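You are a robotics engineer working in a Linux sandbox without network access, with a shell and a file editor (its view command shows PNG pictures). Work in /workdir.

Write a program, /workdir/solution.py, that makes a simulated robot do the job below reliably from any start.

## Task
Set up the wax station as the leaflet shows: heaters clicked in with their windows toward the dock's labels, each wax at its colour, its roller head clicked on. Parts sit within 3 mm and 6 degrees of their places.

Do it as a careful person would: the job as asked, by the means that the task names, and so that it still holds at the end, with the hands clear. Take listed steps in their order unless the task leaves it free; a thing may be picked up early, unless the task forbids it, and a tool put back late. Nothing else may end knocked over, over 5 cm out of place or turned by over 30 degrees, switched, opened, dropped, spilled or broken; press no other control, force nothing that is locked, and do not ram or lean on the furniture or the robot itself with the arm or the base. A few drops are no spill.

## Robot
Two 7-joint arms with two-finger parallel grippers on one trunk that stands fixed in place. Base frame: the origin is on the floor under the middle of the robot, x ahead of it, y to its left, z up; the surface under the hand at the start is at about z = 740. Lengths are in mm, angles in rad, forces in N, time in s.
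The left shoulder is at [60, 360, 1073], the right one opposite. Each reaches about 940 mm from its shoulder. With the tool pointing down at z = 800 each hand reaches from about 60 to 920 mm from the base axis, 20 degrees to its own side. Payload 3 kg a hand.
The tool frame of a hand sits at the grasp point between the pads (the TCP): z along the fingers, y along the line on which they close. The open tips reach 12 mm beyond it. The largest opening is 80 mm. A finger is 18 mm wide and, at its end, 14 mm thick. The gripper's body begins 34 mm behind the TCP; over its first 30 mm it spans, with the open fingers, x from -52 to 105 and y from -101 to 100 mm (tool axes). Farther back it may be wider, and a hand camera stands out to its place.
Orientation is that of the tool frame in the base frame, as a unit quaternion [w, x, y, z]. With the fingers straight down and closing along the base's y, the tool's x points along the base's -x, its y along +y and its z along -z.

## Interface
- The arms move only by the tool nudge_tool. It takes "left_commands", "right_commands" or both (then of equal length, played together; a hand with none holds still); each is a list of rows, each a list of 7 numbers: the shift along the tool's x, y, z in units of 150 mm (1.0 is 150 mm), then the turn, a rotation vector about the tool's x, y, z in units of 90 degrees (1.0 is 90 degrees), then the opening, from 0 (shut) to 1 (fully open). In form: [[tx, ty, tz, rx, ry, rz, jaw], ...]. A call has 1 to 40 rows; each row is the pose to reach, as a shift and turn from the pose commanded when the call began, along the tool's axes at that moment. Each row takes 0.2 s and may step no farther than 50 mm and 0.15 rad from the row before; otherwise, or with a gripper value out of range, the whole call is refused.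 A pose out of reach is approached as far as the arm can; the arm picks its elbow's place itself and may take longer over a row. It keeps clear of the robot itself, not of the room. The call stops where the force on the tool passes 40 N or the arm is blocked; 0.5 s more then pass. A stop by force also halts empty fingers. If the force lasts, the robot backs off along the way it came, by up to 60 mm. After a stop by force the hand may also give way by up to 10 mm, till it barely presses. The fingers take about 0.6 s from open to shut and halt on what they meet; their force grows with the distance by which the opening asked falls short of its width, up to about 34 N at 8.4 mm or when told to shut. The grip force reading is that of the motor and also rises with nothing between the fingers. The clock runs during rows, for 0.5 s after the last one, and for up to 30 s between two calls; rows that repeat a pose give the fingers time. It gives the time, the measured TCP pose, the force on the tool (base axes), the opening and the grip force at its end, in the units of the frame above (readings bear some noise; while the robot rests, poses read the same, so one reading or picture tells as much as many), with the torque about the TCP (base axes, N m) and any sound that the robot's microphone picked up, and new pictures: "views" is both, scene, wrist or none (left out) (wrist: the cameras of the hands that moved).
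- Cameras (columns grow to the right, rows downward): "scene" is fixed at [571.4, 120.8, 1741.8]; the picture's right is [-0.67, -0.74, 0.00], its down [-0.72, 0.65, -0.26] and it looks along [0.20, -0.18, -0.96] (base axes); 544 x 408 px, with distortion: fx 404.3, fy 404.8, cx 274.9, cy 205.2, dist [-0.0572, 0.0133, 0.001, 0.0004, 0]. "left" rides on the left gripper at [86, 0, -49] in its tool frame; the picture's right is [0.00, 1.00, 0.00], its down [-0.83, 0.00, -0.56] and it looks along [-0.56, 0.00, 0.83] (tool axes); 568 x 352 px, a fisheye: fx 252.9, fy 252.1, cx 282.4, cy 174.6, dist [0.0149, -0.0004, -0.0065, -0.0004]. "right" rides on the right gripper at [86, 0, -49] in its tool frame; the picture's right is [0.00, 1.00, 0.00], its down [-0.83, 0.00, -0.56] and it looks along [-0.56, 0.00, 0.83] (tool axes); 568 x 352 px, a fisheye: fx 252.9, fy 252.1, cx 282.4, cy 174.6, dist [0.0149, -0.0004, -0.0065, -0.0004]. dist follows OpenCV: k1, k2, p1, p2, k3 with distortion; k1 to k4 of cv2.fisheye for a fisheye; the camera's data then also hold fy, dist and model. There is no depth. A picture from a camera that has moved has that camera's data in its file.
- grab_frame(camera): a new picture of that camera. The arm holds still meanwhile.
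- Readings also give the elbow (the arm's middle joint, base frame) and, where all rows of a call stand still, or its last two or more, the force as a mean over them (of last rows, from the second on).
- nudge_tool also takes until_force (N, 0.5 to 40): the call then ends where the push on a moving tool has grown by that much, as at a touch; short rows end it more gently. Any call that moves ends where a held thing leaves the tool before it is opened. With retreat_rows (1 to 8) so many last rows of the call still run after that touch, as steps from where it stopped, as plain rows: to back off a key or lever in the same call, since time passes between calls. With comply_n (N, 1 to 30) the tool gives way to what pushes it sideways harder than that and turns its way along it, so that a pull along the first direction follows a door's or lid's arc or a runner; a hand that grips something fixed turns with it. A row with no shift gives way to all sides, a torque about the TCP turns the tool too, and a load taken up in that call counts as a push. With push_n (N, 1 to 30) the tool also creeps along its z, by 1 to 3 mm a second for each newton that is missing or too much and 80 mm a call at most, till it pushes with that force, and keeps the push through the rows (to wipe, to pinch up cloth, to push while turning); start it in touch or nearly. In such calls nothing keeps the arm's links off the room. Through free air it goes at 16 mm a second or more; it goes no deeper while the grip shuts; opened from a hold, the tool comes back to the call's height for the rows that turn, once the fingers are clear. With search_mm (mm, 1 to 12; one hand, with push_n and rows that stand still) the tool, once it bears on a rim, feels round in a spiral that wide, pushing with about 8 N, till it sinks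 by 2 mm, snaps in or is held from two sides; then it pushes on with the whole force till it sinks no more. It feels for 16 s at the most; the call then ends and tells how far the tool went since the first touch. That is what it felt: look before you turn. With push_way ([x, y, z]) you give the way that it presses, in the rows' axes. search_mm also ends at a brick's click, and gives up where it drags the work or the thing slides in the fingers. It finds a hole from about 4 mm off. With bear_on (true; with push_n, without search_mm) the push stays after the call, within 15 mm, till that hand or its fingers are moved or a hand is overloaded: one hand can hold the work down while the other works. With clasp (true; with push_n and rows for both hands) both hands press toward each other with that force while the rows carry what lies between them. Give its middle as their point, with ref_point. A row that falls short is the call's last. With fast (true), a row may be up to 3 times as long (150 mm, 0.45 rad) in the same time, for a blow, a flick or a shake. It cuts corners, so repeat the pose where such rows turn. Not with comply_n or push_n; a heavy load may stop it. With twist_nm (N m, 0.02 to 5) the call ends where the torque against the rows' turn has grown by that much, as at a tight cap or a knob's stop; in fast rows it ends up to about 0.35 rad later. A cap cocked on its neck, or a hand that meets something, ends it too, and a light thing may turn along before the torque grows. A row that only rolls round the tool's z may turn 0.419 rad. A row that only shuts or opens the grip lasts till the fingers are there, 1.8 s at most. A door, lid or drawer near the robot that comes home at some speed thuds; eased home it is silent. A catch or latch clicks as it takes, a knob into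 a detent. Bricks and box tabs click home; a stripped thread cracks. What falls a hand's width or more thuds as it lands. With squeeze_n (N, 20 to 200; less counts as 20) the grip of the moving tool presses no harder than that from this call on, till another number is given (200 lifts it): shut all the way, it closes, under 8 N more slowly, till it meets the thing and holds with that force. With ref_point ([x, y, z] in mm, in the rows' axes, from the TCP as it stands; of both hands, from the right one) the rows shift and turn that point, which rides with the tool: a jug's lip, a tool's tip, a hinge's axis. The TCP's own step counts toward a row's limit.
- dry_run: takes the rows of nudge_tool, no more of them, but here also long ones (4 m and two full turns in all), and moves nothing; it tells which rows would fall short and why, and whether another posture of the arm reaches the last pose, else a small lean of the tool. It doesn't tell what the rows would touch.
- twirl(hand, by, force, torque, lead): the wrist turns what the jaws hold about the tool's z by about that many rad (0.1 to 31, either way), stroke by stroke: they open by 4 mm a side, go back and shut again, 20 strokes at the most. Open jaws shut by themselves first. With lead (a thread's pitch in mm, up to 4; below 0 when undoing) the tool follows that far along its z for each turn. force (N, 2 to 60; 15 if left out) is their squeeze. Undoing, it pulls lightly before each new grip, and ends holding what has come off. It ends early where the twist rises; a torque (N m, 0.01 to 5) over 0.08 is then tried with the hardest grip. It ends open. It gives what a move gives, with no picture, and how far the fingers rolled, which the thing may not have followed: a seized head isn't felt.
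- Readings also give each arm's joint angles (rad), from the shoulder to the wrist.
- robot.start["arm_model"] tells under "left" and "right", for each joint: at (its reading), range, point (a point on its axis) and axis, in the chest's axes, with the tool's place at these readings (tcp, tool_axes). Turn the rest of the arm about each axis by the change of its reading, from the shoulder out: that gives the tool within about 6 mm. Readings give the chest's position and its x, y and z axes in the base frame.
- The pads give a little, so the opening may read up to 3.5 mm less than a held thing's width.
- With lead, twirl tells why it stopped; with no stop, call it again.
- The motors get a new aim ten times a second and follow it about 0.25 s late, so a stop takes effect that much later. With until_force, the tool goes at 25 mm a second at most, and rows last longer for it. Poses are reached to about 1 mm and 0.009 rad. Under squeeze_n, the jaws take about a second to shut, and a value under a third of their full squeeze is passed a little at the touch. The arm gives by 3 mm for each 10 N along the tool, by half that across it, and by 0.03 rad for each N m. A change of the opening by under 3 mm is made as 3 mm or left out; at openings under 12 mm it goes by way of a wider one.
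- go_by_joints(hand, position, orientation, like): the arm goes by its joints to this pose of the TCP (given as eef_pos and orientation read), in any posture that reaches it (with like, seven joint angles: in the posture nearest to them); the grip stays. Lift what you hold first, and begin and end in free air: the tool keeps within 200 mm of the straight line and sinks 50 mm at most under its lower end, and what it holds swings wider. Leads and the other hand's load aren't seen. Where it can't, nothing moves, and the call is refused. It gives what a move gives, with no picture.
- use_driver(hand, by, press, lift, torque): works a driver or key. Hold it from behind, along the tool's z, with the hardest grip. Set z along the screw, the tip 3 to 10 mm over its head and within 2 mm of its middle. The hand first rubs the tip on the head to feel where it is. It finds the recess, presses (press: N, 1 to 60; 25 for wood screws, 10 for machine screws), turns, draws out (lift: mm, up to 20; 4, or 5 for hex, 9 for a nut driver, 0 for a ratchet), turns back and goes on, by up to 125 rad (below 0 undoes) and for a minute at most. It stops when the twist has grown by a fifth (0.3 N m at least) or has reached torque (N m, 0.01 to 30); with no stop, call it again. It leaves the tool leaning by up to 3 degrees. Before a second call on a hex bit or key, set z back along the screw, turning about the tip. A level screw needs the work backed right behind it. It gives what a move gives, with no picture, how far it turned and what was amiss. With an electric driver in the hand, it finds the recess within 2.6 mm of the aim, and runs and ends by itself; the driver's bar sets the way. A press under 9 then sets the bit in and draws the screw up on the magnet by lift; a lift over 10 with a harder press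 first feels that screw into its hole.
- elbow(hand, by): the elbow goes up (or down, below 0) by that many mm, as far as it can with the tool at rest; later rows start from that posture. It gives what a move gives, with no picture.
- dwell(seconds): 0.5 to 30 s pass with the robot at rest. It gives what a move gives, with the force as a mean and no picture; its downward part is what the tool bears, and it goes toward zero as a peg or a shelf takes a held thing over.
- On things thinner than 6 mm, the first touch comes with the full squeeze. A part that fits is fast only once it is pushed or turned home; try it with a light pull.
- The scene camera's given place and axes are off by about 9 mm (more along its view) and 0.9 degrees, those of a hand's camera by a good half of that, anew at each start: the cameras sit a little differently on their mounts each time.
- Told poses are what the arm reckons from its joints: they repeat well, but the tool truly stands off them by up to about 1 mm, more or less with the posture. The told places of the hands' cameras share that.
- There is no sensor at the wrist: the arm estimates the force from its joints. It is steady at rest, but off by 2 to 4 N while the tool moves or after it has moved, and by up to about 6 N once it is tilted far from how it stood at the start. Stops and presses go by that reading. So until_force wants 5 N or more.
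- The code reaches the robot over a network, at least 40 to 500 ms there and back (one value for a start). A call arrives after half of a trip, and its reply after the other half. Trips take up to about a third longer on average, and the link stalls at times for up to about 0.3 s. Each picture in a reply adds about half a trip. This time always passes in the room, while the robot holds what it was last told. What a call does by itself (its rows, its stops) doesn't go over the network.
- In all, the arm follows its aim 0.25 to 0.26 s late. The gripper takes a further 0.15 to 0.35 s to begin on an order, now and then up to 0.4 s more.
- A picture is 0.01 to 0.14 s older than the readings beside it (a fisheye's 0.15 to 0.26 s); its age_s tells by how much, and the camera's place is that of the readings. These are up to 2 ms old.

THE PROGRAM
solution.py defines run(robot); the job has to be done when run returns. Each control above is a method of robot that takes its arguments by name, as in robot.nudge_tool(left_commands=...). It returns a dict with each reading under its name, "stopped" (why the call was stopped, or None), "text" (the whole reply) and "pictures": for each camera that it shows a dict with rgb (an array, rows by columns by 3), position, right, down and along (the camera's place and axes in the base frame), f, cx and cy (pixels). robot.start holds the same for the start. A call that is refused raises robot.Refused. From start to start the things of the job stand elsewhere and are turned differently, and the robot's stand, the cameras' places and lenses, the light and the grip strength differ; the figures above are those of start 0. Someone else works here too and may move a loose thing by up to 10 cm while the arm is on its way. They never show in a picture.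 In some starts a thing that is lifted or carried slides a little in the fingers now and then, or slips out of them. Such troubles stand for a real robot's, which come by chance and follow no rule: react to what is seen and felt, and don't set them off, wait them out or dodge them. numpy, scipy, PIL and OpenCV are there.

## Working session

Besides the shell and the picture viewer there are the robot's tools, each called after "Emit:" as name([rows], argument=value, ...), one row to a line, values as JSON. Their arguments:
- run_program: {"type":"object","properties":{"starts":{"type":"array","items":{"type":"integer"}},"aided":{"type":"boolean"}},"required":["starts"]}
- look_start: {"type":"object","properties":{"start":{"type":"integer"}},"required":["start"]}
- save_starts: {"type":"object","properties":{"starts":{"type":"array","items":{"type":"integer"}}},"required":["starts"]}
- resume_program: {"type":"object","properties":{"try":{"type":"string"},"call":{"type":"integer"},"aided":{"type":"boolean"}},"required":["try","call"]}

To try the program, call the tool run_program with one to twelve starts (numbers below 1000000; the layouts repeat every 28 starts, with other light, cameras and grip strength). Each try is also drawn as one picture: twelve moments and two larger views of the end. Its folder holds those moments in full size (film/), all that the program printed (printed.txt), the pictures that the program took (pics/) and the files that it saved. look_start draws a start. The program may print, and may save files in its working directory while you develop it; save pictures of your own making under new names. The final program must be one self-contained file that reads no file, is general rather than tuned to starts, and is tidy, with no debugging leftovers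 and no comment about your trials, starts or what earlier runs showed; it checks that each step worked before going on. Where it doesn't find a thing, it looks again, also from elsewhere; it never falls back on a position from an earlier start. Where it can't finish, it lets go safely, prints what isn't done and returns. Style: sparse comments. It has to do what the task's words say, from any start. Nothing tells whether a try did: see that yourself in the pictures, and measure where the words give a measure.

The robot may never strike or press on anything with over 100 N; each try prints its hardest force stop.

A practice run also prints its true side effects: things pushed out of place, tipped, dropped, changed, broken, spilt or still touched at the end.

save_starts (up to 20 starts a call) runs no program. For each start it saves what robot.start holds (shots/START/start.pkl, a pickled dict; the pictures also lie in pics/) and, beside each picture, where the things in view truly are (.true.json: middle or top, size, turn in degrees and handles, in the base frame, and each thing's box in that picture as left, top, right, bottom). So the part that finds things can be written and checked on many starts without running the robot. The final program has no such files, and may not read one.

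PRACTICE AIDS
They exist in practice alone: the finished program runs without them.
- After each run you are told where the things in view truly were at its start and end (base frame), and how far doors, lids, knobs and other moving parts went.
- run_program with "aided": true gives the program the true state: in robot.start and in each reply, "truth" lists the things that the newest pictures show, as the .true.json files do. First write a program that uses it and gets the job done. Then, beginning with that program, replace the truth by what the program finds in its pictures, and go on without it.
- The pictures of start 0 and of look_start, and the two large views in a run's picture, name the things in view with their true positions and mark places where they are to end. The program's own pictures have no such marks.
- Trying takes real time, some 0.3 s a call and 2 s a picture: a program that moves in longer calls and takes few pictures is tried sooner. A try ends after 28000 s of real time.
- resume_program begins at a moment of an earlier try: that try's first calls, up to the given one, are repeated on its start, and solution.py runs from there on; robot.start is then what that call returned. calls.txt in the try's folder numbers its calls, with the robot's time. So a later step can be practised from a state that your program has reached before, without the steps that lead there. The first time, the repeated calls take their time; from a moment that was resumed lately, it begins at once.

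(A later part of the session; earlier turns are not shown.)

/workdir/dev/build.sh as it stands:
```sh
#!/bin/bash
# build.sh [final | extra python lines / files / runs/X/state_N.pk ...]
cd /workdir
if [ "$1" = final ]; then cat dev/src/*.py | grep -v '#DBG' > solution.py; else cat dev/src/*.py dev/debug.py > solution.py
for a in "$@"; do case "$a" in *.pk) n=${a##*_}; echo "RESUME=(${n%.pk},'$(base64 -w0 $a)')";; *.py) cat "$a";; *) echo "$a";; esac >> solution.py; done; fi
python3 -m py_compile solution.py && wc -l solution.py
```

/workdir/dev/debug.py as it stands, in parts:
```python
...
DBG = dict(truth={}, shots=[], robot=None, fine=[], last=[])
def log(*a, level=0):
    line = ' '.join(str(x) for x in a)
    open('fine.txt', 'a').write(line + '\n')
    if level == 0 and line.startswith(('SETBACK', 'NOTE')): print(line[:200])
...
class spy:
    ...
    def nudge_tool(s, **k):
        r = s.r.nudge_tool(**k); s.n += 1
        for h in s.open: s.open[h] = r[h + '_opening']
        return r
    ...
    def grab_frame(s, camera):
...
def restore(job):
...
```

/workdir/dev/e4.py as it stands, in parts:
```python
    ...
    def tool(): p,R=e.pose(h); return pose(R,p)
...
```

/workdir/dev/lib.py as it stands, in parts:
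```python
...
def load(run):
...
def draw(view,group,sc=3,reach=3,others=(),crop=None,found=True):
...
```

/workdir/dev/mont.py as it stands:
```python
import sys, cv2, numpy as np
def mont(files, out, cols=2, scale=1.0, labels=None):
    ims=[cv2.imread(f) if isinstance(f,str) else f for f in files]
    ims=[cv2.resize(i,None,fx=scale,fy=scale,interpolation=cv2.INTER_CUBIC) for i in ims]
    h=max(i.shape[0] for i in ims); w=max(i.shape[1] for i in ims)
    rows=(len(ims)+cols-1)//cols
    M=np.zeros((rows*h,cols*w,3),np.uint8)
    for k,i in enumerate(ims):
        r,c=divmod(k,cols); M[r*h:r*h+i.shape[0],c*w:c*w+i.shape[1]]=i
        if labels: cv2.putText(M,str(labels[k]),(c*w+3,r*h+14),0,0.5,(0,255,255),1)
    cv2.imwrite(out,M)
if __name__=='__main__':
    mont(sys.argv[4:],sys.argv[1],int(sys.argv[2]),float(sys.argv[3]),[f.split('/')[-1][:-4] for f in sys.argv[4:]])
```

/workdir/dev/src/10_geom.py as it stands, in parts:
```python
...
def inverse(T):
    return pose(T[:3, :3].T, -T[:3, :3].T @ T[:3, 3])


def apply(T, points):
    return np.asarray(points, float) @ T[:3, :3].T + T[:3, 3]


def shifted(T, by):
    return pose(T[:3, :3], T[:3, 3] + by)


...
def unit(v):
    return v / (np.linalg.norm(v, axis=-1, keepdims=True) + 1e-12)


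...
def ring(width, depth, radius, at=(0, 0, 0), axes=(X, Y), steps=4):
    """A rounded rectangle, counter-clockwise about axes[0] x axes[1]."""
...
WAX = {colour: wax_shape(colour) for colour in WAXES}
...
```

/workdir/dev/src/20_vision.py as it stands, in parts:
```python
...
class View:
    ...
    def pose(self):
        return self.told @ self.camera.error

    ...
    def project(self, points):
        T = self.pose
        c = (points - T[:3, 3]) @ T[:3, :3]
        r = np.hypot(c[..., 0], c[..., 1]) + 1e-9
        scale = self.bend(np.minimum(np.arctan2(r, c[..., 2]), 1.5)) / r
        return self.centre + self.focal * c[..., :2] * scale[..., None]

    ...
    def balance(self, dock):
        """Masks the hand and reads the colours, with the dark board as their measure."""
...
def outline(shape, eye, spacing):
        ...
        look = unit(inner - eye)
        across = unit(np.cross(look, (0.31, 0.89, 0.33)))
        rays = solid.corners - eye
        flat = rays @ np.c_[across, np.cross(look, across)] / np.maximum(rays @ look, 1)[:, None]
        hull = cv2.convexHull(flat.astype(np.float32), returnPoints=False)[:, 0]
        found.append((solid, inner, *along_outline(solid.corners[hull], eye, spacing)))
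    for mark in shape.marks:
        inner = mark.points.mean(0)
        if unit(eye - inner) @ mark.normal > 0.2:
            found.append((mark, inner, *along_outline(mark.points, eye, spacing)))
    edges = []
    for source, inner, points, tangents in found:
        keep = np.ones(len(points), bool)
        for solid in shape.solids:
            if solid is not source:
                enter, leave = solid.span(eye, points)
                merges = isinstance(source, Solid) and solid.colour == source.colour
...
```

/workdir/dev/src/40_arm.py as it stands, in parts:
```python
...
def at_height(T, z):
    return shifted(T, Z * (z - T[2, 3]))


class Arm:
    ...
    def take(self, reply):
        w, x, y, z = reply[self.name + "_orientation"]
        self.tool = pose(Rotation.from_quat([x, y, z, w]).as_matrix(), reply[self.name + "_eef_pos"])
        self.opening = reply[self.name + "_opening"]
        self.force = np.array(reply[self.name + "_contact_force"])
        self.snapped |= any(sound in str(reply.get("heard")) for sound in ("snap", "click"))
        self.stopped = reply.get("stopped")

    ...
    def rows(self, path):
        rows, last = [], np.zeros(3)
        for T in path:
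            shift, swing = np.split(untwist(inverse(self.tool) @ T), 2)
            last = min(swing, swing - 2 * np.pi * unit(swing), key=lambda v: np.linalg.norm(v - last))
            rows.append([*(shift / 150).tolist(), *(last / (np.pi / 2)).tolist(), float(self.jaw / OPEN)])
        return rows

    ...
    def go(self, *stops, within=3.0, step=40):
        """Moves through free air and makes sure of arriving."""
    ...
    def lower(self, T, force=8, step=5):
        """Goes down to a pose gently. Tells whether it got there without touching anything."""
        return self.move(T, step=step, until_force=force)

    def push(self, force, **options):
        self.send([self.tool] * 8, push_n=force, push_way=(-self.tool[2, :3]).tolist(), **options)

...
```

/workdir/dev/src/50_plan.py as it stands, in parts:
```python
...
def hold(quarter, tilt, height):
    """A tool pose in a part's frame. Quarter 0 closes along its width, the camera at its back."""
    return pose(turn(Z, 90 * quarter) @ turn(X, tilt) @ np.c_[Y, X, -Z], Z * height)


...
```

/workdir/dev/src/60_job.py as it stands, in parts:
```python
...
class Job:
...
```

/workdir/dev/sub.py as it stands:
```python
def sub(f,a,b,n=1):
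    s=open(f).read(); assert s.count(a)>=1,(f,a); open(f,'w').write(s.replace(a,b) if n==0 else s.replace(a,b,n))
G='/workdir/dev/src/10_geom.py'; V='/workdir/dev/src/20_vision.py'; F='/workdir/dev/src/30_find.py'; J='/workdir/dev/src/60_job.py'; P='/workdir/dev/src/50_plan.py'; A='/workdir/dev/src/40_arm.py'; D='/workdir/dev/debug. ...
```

```bash
cd /workdir; grep -n 'shot\|in hand' runs/014_start1/fine.txt | head -12; cat > /tmp/a.py <<'E'
exec(open('/workdir/dev/lib.py').read())
S,cams,V,T=load('014_start1')
st=pickle.load(open('/workdir/runs/014_start1/state_192.pk','rb'))
cams['left'].error,cams['right'].error=st['cams']
ims=[]
held=inverse(hold(0,40,104))
for i in (5,6):
    v=V[i]; v.balance(st['site'])
    W=v.tool@held@pose(at=(0,0,-0.8))
    im=draw(v,[(WAX['yellow'],W)],sc=5,reach=4)
    raw=cv2.resize(v.rgb[...,::-1].astype(np.uint8),None,fx=5,fy=5,interpolation=cv2.INTER_CUBIC)
    for z,w,d in ((107.6,49.2,24.2),(116,36.6,13)):
        for p in v.project(apply(W,ring(w,d,2.5,(0,0,z)))): cv2.circle(im,tuple(((p+.5)*5).astype(int)),3,(255,0,255),-1)
    ims.append(np.hstack([raw[1000:1700,1000:1850],im[1000:1700,1000:1850]]))
cv2.imwrite('/workdir/view/a.png',np.vstack(ims))
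E
python3 /tmp/a.py
```

```text
9:    [shot 0 call 177]
13:    [shot 1 call 180]
20:    [shot 2 call 186]
21:  in hand honey wax 0.93 1 change [-0.2  0.7 -0.7] [-0.5  0.5  0.2] at [ 752.2 -143.8  821.8] yaw 89 tilt 1 | true-me [ 0.8 -0.2 -0.8] yaw -90 tilt 1
31:    [shot 3 call 196]
36:    [shot 4 call 200]
42:    [shot 5 call 204]
45:    [shot 6 call 207]
46:  in hand honey wax 0.65 1 change [2.  0.  0.7] [-0.1 -3.1  0.1] at [801.7 178.4 933.4] yaw -91 tilt 3 | true-me [ 1.3 -0.4 -1.4] yaw -90 tilt 0
53:    [shot 7 call 213]
56:    [shot 8 call 215]
59:    [shot 9 call 217]
```

View /workdir/view/a.png

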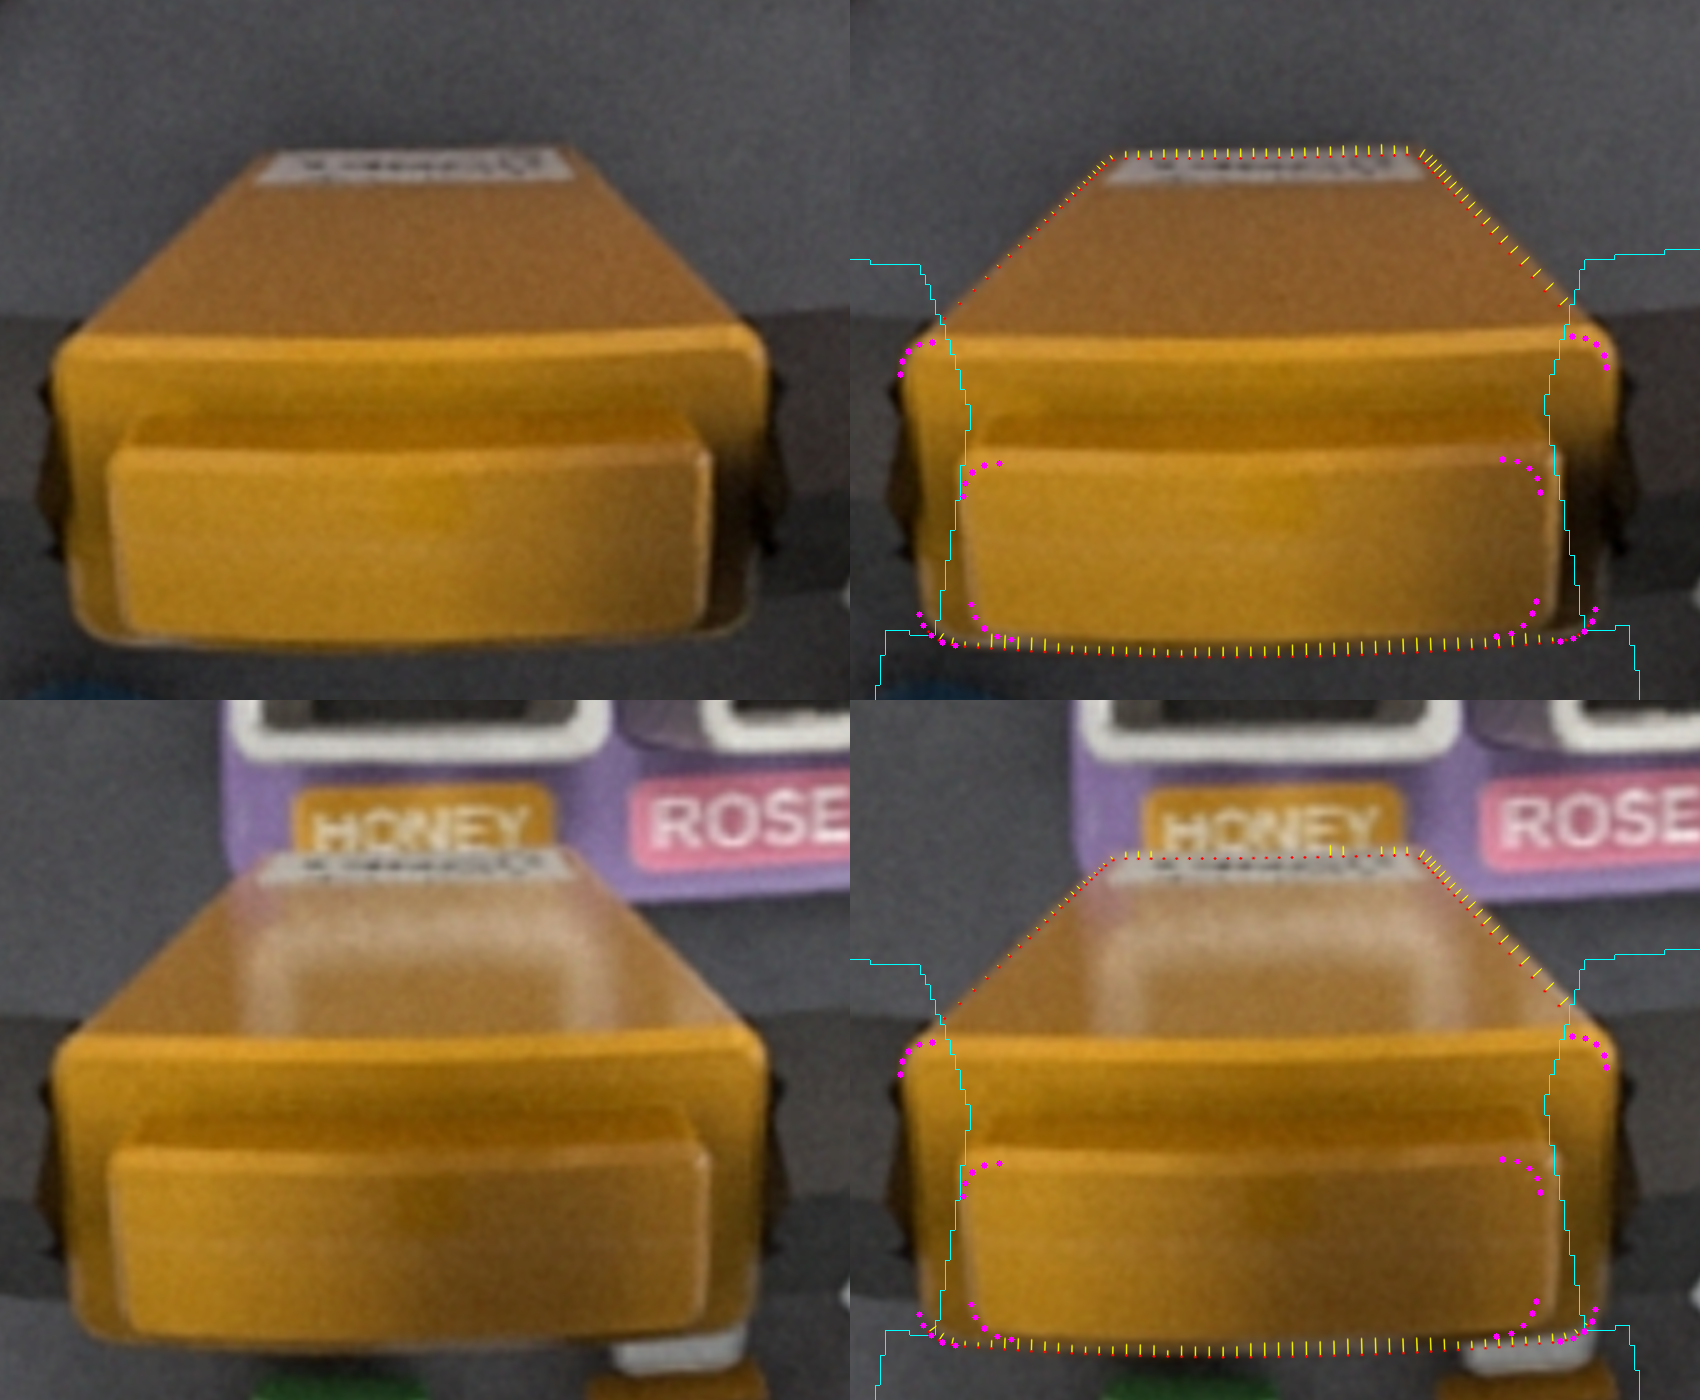

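```bash
cd /workdir; python3 - <<'E'
exec(open('dev/sub.py').read())
sub(V,"if unit(eye - inner) @ mark.normal > 0.2:","if unit(eye - inner) @ mark.normal > min(0.2, np.linalg.norm(eye - inner) / 2000):")
E
cat > dev/x2.py <<'E'
def tr(arm,*names):
    r=DBG['robot'].grab_frame(camera=arm.name)
    return [(t['name'][:5],t['centre'],t['yaw'],t['tilt']) for t in r['truth'] if any(n in t['name'] for n in names) and abs(t['centre'][1]-arm.tool[1,3])<30]
def run(robot):
    robot=spy(robot); job=Job(robot); restore(job); arm=job.arms[0]; arm.jaw=0
    T0=arm.tool.copy(); rim=970.3
    for dx,dy in ((5,0),(3,0),(2,0),(-3,0),(-2,0),(0,3),(0,2),(0,-2),(1.2,0)):
        T=shifted(T0,(dx+0.3,dy+0.3,0))
        arm.go(shifted(T,Z*2)); arm.go(T,within=0.7); a=arm.tool[:3,3].copy()
        arm.lower(shifted(T,-Z*25))
        d1=rim-arm.tool[2,3]
        arm.push(12,comply_n=2)
        log('OFF',dx,dy,'start',a-T0[:3,3],'depth %.1f'%d1,'%.1f'%(rim-arm.tool[2,3]),arm.tool[:3,3]-T0[:3,3],tr(arm,'wax c','roll-on'))
        arm.push(3)
        arm.go(at_height(arm.tool,rim+10))
        log('   after',tr(arm,'wax c','roll-on'))
E
dev/build.sh dev/x2.py runs/014_start1/state_192.pk; grep -n '' runs/014_start1/calls.txt | sed -n '36,44p'
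```

```text
1524 solution.py
36:36 69.4 s nudge_tool
37:37 69.7 s grab_frame
38:38 74.3 s nudge_tool
39:39 81.9 s nudge_tool
40:40 83.6 s nudge_tool
41:41 86.1 s nudge_tool
42:42 88.9 s nudge_tool
43:43 90.0 s nudge_tool
44:44 107.2 s dwell
```

Emit:
resume_program(try="014_start1", call=213, aided=true)

```text
start 1: the program ran to its end; ended at 460 s after 93 calls; force stops 0; side effects: wx honey is still touched; picture: runs/015_start1/film.png
truly, at the start (base frame, mm): wax heater dock middle [842.0, 72.0, 766.0], turned -90.0 degrees; honey wax cartridge middle [720.0, -224.0, 806.0], turned -120.0 degrees; clear roller cover middle [722.0, 182.0, 772.0], turned -86.0 degrees; rose wax cartridge middle [842.0, -190.0, 806.0], turned -86.0 degrees; clear roller cover middle [706.0, 119.0, 772.0], turned 178.0 degrees; aloe wax cartridge middle [654.0, -246.0, 806.0], turned -26.0 degrees; clear roller cover middle [753.0, -5.0, 772.0], turned -106.0 degrees; after wax oil bottle middle [657.0, -88.0, 804.0], turned -90.0 degrees; roll-on heater middle [662.0, 327.0, 798.0], turned -82.0 degrees; yellow roller head middle [642.0, 112.0, 762.0], turned -85.0 degrees; roll-on heater middle [752.0, 315.0, 798.0], turned -95.0 degrees; pink roller head middle [642.0, 22.0, 762.0], turned -98.0 degrees; roll-on heater middle [842.0, 327.0, 798.0], turned -87.0 degrees; green roller head middle [642.0, 202.0, 762.0], turned -90.0 degrees; wax station board middle [757.0, 72.0, 744.0], turned -90.0 degrees; scrap tray middle [885.0, -325.0, 752.0], turned -90.0 degrees
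truly, at the end (base frame, mm): wax heater dock middle [840.0, 73.0, 766.0], turned -89.0 degrees; honey wax cartridge middle [848.0, 177.0, 931.0], turned -90.0 degrees; clear roller cover middle [722.0, 182.0, 772.0], turned -86.0 degrees; rose wax cartridge middle [842.0, -190.0, 806.0], turned -86.0 degrees; clear roller cover middle [706.0, 119.0, 772.0], turned 178.0 degrees; aloe wax cartridge middle [654.0, -246.0, 806.0], turned -26.0 degrees; clear roller cover middle [753.0, -5.0, 772.0], turned -106.0 degrees; after wax oil bottle middle [657.0, -88.0, 804.0], turned -90.0 degrees; roll-on heater middle [846.0, 28.0, 816.0], turned -90.0 degrees; yellow roller head middle [642.0, 112.0, 762.0], turned -85.0 degrees; roll-on heater middle [844.0, 178.0, 816.0], turned -90.0 degrees; pink roller head middle [642.0, 22.0, 762.0], turned -98.0 degrees; roll-on heater middle [845.0, 103.0, 816.0], turned -89.0 degrees; green roller head middle [642.0, 202.0, 762.0], turned -90.0 degrees; wax station board middle [757.0, 72.0, 744.0], turned -90.0 degrees; wax station leaflet middle [1097.0, 134.0, 873.0], turned -104.0 degrees
restored [array([ 395.9, -264.4, -103.5]), array([-303. , -295.1,  201.7])]
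```

```bash
cd /workdir; dev/lg 015 260| grep -v '^    l [0-9]* {} .*[0-9]  $'
```

```text
    l 6 {'until_force': 8} jaw 0 -> [851.5 177.1 971.1] off [-0.2 -0.1 22.6] 0.2 F [ 0.5  0.5 -1.8] op 49.4 346.3 STOP4 force
    l 8 {'push_n': 12, , 'comply_n': 2} jaw 0 -> [851.1 177.1 971. ] off [-0.4  0.  -0.1] 0.4 F [-1.2  0.6  9.6] op 49.4 348.7  
OFF 5 0 start [5.7 0.6 0. ] depth -0.8 -0.7 [ 4.7  0.2 -2.5] [('honey', [852.0, 177.0, 924.0], -90.0, 1), ('roll-', [847.0, 177.0, 816.0], -90.0, 0)]
    l 8 {'push_n': 3, } jaw 0 -> [851.1 177.1 971. ] off [0. 0. 0.] 0.1 F [ 1.7 -0.2  2.5] op 49.4 351.6  
   after [('honey', [852.0, 176.0, 933.0], -90.0, 1), ('roll-', [847.0, 177.0, 816.0], -90.0, 0)]
    l 6 {'until_force': 8} jaw 0 -> [849.7 177.  971.3] off [ 0.  -0.2 22.8] 0.2 F [ 1.1  0.5 -0.7] op 49.4 357.8 STOP3 force
    l 8 {'push_n': 12, , 'comply_n': 2} jaw 0 -> [849.2 177.  971.2] off [-0.5  0.  -0.1] 0.4 F [-1.   1.1 11.2] op 49.4 360.2  
OFF 3 0 start [3.1 0.2 0.3] depth -1.0 -0.9 [ 2.8  0.1 -2.3] [('honey', [850.0, 176.0, 924.0], -90.0, 1), ('roll-', [847.0, 177.0, 816.0], -90.0, 0)]
    l 8 {'push_n': 3, } jaw 0 -> [849.5 177.  971.3] off [0.3 0.  0.1] 0.1 F [1.4 0.4 2.3] op 49.4 363.1  
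   after [('honey', [850.0, 177.0, 931.0], -90.0, 0), ('roll-', [847.0, 177.0, 816.0], -90.0, 0)]
    l 6 {'until_force': 8} jaw 0 -> [848.6 177.5 971.2] off [-0.1  0.3 22.7] 0.2 F [ 1.4 -0.3 -1.7] op 49.4 371.4 STOP4 force
    l 8 {'push_n': 12, , 'comply_n': 2} jaw 0 -> [847.9 177.7 971. ] off [-0.7  0.2 -0.2] 0.5 F [-0.5  0.5 11.4] op 49.4 373.8  
OFF 2 0 start [2.4 1.2 0.4] depth -0.9 -0.7 [ 1.5  0.8 -2.5] [('honey', [849.0, 177.0, 924.0], -90.0, 1), ('roll-', [847.0, 177.0, 816.0], -90.0, 0)]
    l 8 {'push_n': 3, } jaw 0 -> [848.4 177.7 971.1] off [0.5 0.  0.1] 0.2 F [ 1.7 -0.1  1.4] op 49.4 376.8  
   after [('honey', [849.0, 177.0, 931.0], -90.0, 0), ('roll-', [847.0, 177.0, 816.0], -90.0, 0)]
    l 5 {'until_force': 8} jaw 0 -> [844.4 177.4 966.2] off [ 0.7  0.2 17.7] 0.6 F [ 0.8  0.  -1.3] op 49.4 382.1 STOP4 force
    l 8 {'push_n': 12, , 'comply_n': 2} jaw 0 -> [844.4 177.4 966. ] off [ 0.   0.  -0.2] 0.0 F [-0.4 -0.8 10.1] op 49.4 384.6  
OFF -3 0 start [-2.7  0.7 -0.2] depth 4.1 4.3 [-2.   0.5 -7.5] [('honey', [846.0, 177.0, 919.0], -90.0, 1), ('roll-', [847.0, 177.0, 816.0], -90.0, 0)]
    l 8 {'push_n': 3, } jaw 0 -> [844.5 177.5 966. ] off [0.1 0.1 0. ] 0.3 F [ 1.4 -1.2  1.6] op 49.4 387.5  
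   after [('honey', [846.0, 177.0, 933.0], -90.0, 1), ('roll-', [846.0, 178.0, 816.0], -90.0, 0)]
    l 5 {'until_force': 8} jaw 0 -> [844.6 178.1 968.4] off [-0.1  0.9 19.9] 0.1 F [-1.2  0.3 -3.4] op 49.4 394.8 STOP3 force
    l 8 {'push_n': 12, , 'comply_n': 2} jaw 0 -> [843.9 177.7 966.1] off [-0.7 -0.4 -2.3] 0.5 F [-2.9  0.6 10.9] op 49.4 397.3  
OFF -2 0 start [-1.8  0.6 -0.6] depth 1.9 4.2 [-2.5  0.8 -7.4] [('honey', [845.0, 177.0, 919.0], -90.0, 1), ('roll-', [846.0, 178.0, 816.0], -90.0, 0)]
    l 8 {'push_n': 3, } jaw 0 -> [843.9 177.6 966. ] off [ 0.  -0.1 -0.1] 0.0 F [0.6 0.  2.7] op 49.4 400.2  
   after [('honey', [845.0, 177.0, 933.0], -90.0, 1), ('roll-', [844.0, 178.0, 816.0], -90.0, 0)]
    l 5 {'until_force': 8} jaw 0 -> [846.4 180.2 970.9] off [-0.3 -0.  22.4] 0.4 F [-0.1  0.  -2. ] op 49.4 409.4 STOP3 force
    l 8 {'push_n': 12, , 'comply_n': 2} jaw 0 -> [844.7 180.5 970.9] off [-1.7  0.3  0. ] 0.9 F [-0.7 -0.9 10.7] op 49.4 411.9  
OFF 0 3 start [ 0.8  3.5 -0.4] depth -0.6 -0.6 [-1.7  3.6 -2.6] [('honey', [846.0, 180.0, 924.0], -90.0, 1), ('roll-', [844.0, 178.0, 816.0], -90.0, 0)]
    l 8 {'push_n': 3, } jaw 0 -> [845.  180.5 970.9] off [0.3 0.  0. ] 0.3 F [ 0.9 -0.2  1.8] op 49.4 414.8  
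   after [('honey', [846.0, 180.0, 934.0], -90.0, 1), ('roll-', [844.0, 178.0, 816.0], -90.0, 0)]
    l 6 {'until_force': 8} jaw 0 -> [846.9 179.3 971.1] off [ 0.2  0.1 22.6] 0.3 F [-0.3  1.2 -2.7] op 49.4 424.1 STOP3 force
    l 8 {'push_n': 12, , 'comply_n': 2} jaw 0 -> [846.1 179.4 971.1] off [-0.8  0.1  0. ] 0.5 F [-1.2  1.4 10. ] op 49.4 426.5  
OFF 0 2 start [0.2 2.6 0. ] depth -0.8 -0.8 [-0.3  2.5 -2.4] [('honey', [847.0, 179.0, 924.0], -90.0, 1), ('roll-', [844.0, 178.0, 816.0], -90.0, 0)]
    l 8 {'push_n': 3, } jaw 0 -> [846.5 179.3 971.1] off [ 0.4 -0.1  0. ] 0.3 F [0.5 2.1 2.3] op 49.4 429.5  
   after [('honey', [847.0, 179.0, 930.0], -90.0, 0), ('roll-', [844.0, 178.0, 816.0], -90.0, 0)]
    l 6 {'until_force': 8} jaw 0 -> [847.2 175.5 971.1] off [ 0.5  0.3 22.6] 0.4 F [ 0.5 -0.3 -2.5] op 49.4 437.9 STOP3 force
    l 8 {'push_n': 12, , 'comply_n': 2} jaw 0 -> [846.9 175.6 971.1] off [-0.3  0.1  0. ] 0.2 F [ 0.2  0.7 10.3] op 49.4 440.3  
OFF 0 -2 start [ 0.6 -2.6  0.1] depth -0.8 -0.8 [ 0.5 -1.3 -2.4] [('honey', [848.0, 175.0, 924.0], -90.0, 1), ('roll-', [844.0, 178.0, 816.0], -90.0, 0)]
    l 8 {'push_n': 3, } jaw 0 -> [846.7 175.4 971.1] off [-0.2 -0.2  0. ] 0.4 F [0.  0.  2.2] op 49.4 443.2  
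   after [('honey', [848.0, 174.0, 934.0], -91.0, 1), ('roll-', [844.0, 178.0, 816.0], -90.0, 0)]
    l 6 {'until_force': 8} jaw 0 -> [848.2 176.6 970.9] off [ 0.3 -0.6 22.4] 0.2 F [-1.3 -0.2 -0.5] op 49.4 452.5 STOP4 force
    l 8 {'push_n': 12, , 'comply_n': 2} jaw 0 -> [848.1 176.7 970.9] off [-0.1  0.1  0. ] 0.1 F [-1.5 -0.3 12. ] op 49.4 454.9  
OFF 1.2 0 start [ 1.9 -0.2  0.9] depth -0.6 -0.6 [ 1.7 -0.2 -2.6] [('honey', [849.0, 176.0, 924.0], -90.0, 0), ('roll-', [844.0, 178.0, 816.0], -90.0, 0)]
    l 8 {'push_n': 3, } jaw 0 -> [848.  176.7 970.9] off [-0.1  0.   0. ] 0.2 F [ 0.9 -0.1  2.1] op 49.4 457.9  
   after [('honey', [848.0, 177.0, 931.0], -90.0, 0), ('roll-', [844.0, 178.0, 816.0], -90.0, 0)]
```

```bash
cd /workdir; cat > dev/x2.py <<'E'
def tr(arm,*names):
    r=DBG['robot'].grab_frame(camera=arm.name)
    return [(t['name'][:5],t['centre'],t['yaw'],t['tilt']) for t in r['truth'] if any(n in t['name'] for n in names) and abs(t['centre'][1]-arm.tool[1,3])<30]
def run(robot):
    robot=spy(robot); job=Job(robot); restore(job); arm=job.arms[0]; arm.jaw=0
    T0=arm.tool.copy(); rim=971
    for dx,dy in ((2.5,0),(0,2.5),(-3.5,-2),(2,2)):
        T=shifted(T0,(dx,dy,0))
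        arm.go(shifted(T,Z*2)); arm.go(T,within=1); a=arm.tool[:3,3].copy()
        arm.lower(shifted(T,-Z*25))
        d1=rim-arm.tool[2,3]
        r=robot.nudge_tool(left_commands=arm.rows([arm.tool]*3),push_n=9,push_way=(-arm.tool[2,:3]).tolist(),search_mm=4,views='none'); arm.take(r)
        log(r['text'][:330].replace('\n',' | '),r['clock'])
        log('OFF',dx,dy,'start',a-T0[:3,3],'depth %.1f'%d1,'%.1f'%(rim-arm.tool[2,3]),arm.tool[:3,3]-T0[:3,3],tr(arm,'wax c','roll-on'))
        arm.push(3)
        arm.go(at_height(arm.tool,rim+10))
        log('   after',tr(arm,'wax c','roll-on'))
E
dev/build.sh dev/x2.py runs/014_start1/state_192.pk
```

```text
1525 solution.py
```

Emit:
resume_program(try="014_start1", call=213, aided=true)

```text
start 1: the program ran to its end; ended at 432 s after 38 calls; force stops 0; side effects: wx honey is still touched; picture: runs/016_start1/film.png
truly, at the start (base frame, mm): wax heater dock middle [842.0, 72.0, 766.0], turned -90.0 degrees; honey wax cartridge middle [720.0, -224.0, 806.0], turned -120.0 degrees; clear roller cover middle [722.0, 182.0, 772.0], turned -86.0 degrees; rose wax cartridge middle [842.0, -190.0, 806.0], turned -86.0 degrees; clear roller cover middle [706.0, 119.0, 772.0], turned 178.0 degrees; aloe wax cartridge middle [654.0, -246.0, 806.0], turned -26.0 degrees; clear roller cover middle [753.0, -5.0, 772.0], turned -106.0 degrees; after wax oil bottle middle [657.0, -88.0, 804.0], turned -90.0 degrees; roll-on heater middle [662.0, 327.0, 798.0], turned -82.0 degrees; yellow roller head middle [642.0, 112.0, 762.0], turned -85.0 degrees; roll-on heater middle [752.0, 315.0, 798.0], turned -95.0 degrees; pink roller head middle [642.0, 22.0, 762.0], turned -98.0 degrees; roll-on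 heater middle [842.0, 327.0, 798.0], turned -87.0 degrees; green roller head middle [642.0, 202.0, 762.0], turned -90.0 degrees; wax station board middle [757.0, 72.0, 744.0], turned -90.0 degrees; scrap tray middle [885.0, -325.0, 752.0], turned -90.0 degrees
truly, at the end (base frame, mm): wax heater dock middle [837.0, 73.0, 766.0], turned -89.0 degrees; honey wax cartridge middle [844.0, 179.0, 932.0], turned -90.0 degrees; clear roller cover middle [722.0, 182.0, 772.0], turned -86.0 degrees; rose wax cartridge middle [842.0, -190.0, 806.0], turned -86.0 degrees; clear roller cover middle [706.0, 119.0, 772.0], turned 178.0 degrees; aloe wax cartridge middle [654.0, -246.0, 806.0], turned -26.0 degrees; clear roller cover middle [753.0, -5.0, 772.0], turned -107.0 degrees; after wax oil bottle middle [657.0, -88.0, 804.0], turned -90.0 degrees; roll-on heater middle [843.0, 28.0, 816.0], turned -90.0 degrees; yellow roller head middle [642.0, 112.0, 762.0], turned -85.0 degrees; roll-on heater middle [841.0, 178.0, 816.0], turned -89.0 degrees; pink roller head middle [642.0, 22.0, 762.0], turned -98.0 degrees; roll-on heater middle [842.0, 103.0, 816.0], turned -89.0 degrees; green roller head middle [642.0, 202.0, 762.0], turned -90.0 degrees; wax station board middle [757.0, 72.0, 744.0], turned -90.0 degrees; wax station leaflet middle [1097.0, 134.0, 873.0], turned -104.0 degrees
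restored [array([ 396. , -264.6, -103.5]), array([-303.1, -294.8,  201.7])]
```

```bash
cd /workdir; dev/lg 016 360| grep -v '^    l [0-9]* {} .*[0-9]  $'
```

```text
    l 6 {'until_force': 8} jaw 0 -> [848.8 176.3 971. ] off [-0.2 -0.4 22.5] 0.2 F [ 0.1 -0.5 -1. ] op 49.4 346.3 STOP4 force
clock: 353.9 | left_eef_pos: [846.3, 176.2, 965.4] | left_orientation: [-0.004, 0.941, -0.004, 0.339] | left_contact_force: [-0.6, -1.6, -0.7] | left_mean force: [0.28, 1.16, 5.04] | left_moment: [0.2, -0.07, -0.12] | left_opening: 49.4 | left_finger_force: 44.0 | left_joint angles: [-2.457, -0.784, 2.625, 1.569, 0.414, 0.22, -3.103] | left_elbow 353.9
OFF 2.5 0 start [ 3.  -0.3  0.2] depth 0.0 5.6 [-0.2 -0.5 -8.1] [('honey', [847.0, 176.0, 919.0], -90.0, 1), ('roll-', [847.0, 177.0, 816.0], -90.0, 0)]
    l 8 {'push_n': 3, } jaw 0 -> [846.2 176.2 965.3] off [-0.1  0.  -0.1] 0.0 F [-0.7 -1.5  1.7] op 49.4 356.8  
   after [('honey', [847.0, 176.0, 935.0], -90.0, 1), ('roll-', [845.0, 178.0, 816.0], -90.0, 0)]
    l 6 {'until_force': 8} jaw 0 -> [846.4 179.2 970.7] off [-0.1  0.  22.2] 0.2 F [ 1.2 -0.4 -1.5] op 49.4 364.0 STOP3 force
clock: 381.4 | left_eef_pos: [848.2, 175.2, 960.3] | left_orientation: [-0.011, 0.94, 0.003, 0.34] | left_contact_force: [-1.2, 11.1, 4.3] | left_mean force: [-0.95, -0.02, 5.03] | left_moment: [0.7, 0.03, -0.21] | left_opening: 49.4 | left_finger_force: 43.6 | left_joint angles: [-2.443, -0.808, 2.604, 1.557, 0.398, 0.218, -3.061] | left_elbow:  381.4
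OFF 0 2.5 start [0.1 2.9 0.2] depth 0.3 10.7 [  1.7  -1.5 -13.2] [('honey', [847.0, 176.0, 913.0], -89.0, 2), ('roll-', [845.0, 177.0, 816.0], -90.0, 0)]
    l 8 {'push_n': 3, } jaw 0 -> [848.1 175.  960.2] off [-0.1 -0.2 -0.1] 0.2 F [-0.4 11.   1.1] op 49.4 384.4  
   after [('honey', [847.0, 175.0, 936.0], -89.0, 2), ('roll-', [845.0, 180.0, 835.0], -90.0, 4)]
    l 5 {'until_force': 8} jaw 0 -> [843.5 177.2 965.9] off [ 0.5  2.5 17.4] 0.4 F [  1.5   0.6 -10.8] op 49.4 393.9 STOP4 force
clock: 411.1 | left_eef_pos: [842.5, 177.8, 1045.6] | left_orientation: [-0.001, 0.94, 0.001, 0.34] | left_contact_force: [-0.1, 0.2, -2.3] | left_mean force: [-0.1, -0.02, -3.79] | left_moment: [0.01, -0.16, 0.06] | left_opening: 49.4 | left_finger_force: 43.7 | left_joint angles: [-2.372, -0.679, 2.506, 1.567, 0.412, 0.349, -3.1] | left_elbow:  411.1
OFF -3.5 -2 start [-3.6 -2.  -0.4] depth 5.1 -74.6 [-4.   1.1 72.1] [('honey', [842.0, 177.0, 999.0], -90.0, 2), ('roll-', [842.0, 178.0, 816.0], -90.0, 0)]
    l 8 {'push_n': 3, } jaw 0 -> [ 843.2  177.3 1032. ] off [  0.7  -0.5 -13.6] 0.5 F [-1.1 -0.3 -1.1] op 49.4 414.0  
   after [('honey', [842.0, 177.0, 934.0], -90.0, 2), ('roll-', [842.0, 178.0, 816.0], -90.0, 0)]
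    l 6 {'until_force': 8} jaw 0 -> [848.5 178.3 971.5] off [ 0.  -0.4 23. ] 0.3 F [-1.9 -0.9  0. ] op 49.4 419.5 STOP3 force
clock: 426.9 | left_eef_pos: [844.5, 179.7, 966.2] | left_orientation: [0.004, 0.941, 0.005, 0.338] | left_contact_force: [0.1, -1.2, -1.4] | left_mean force: [-0.63, 0.03, 4.37] | left_moment: [0.04, -0.17, 0.13] | left_opening: 49.4 | left_finger_force: 44.1 | left_joint angles: [-2.45, -0.78, 2.616, 1.578, 0.476, 0.22, -3.14] | left_elbow: [29 426.9
OFF 2 2 start [1.7 1.6 0.3] depth -0.5 4.8 [-2.   3.  -7.3] [('honey', [844.0, 179.0, 919.0], -90.0, 2), ('roll-', [842.0, 178.0, 816.0], -90.0, 0)]
    l 8 {'push_n': 3, } jaw 0 -> [844.5 179.7 966.2] off [0. 0. 0.] 0.2 F [-0.3 -0.4  2.9] op 49.4 429.8  
   after [('honey', [844.0, 179.0, 932.0], -90.0, 2), ('roll-', [841.0, 178.0, 816.0], -89.0, 0)]
```

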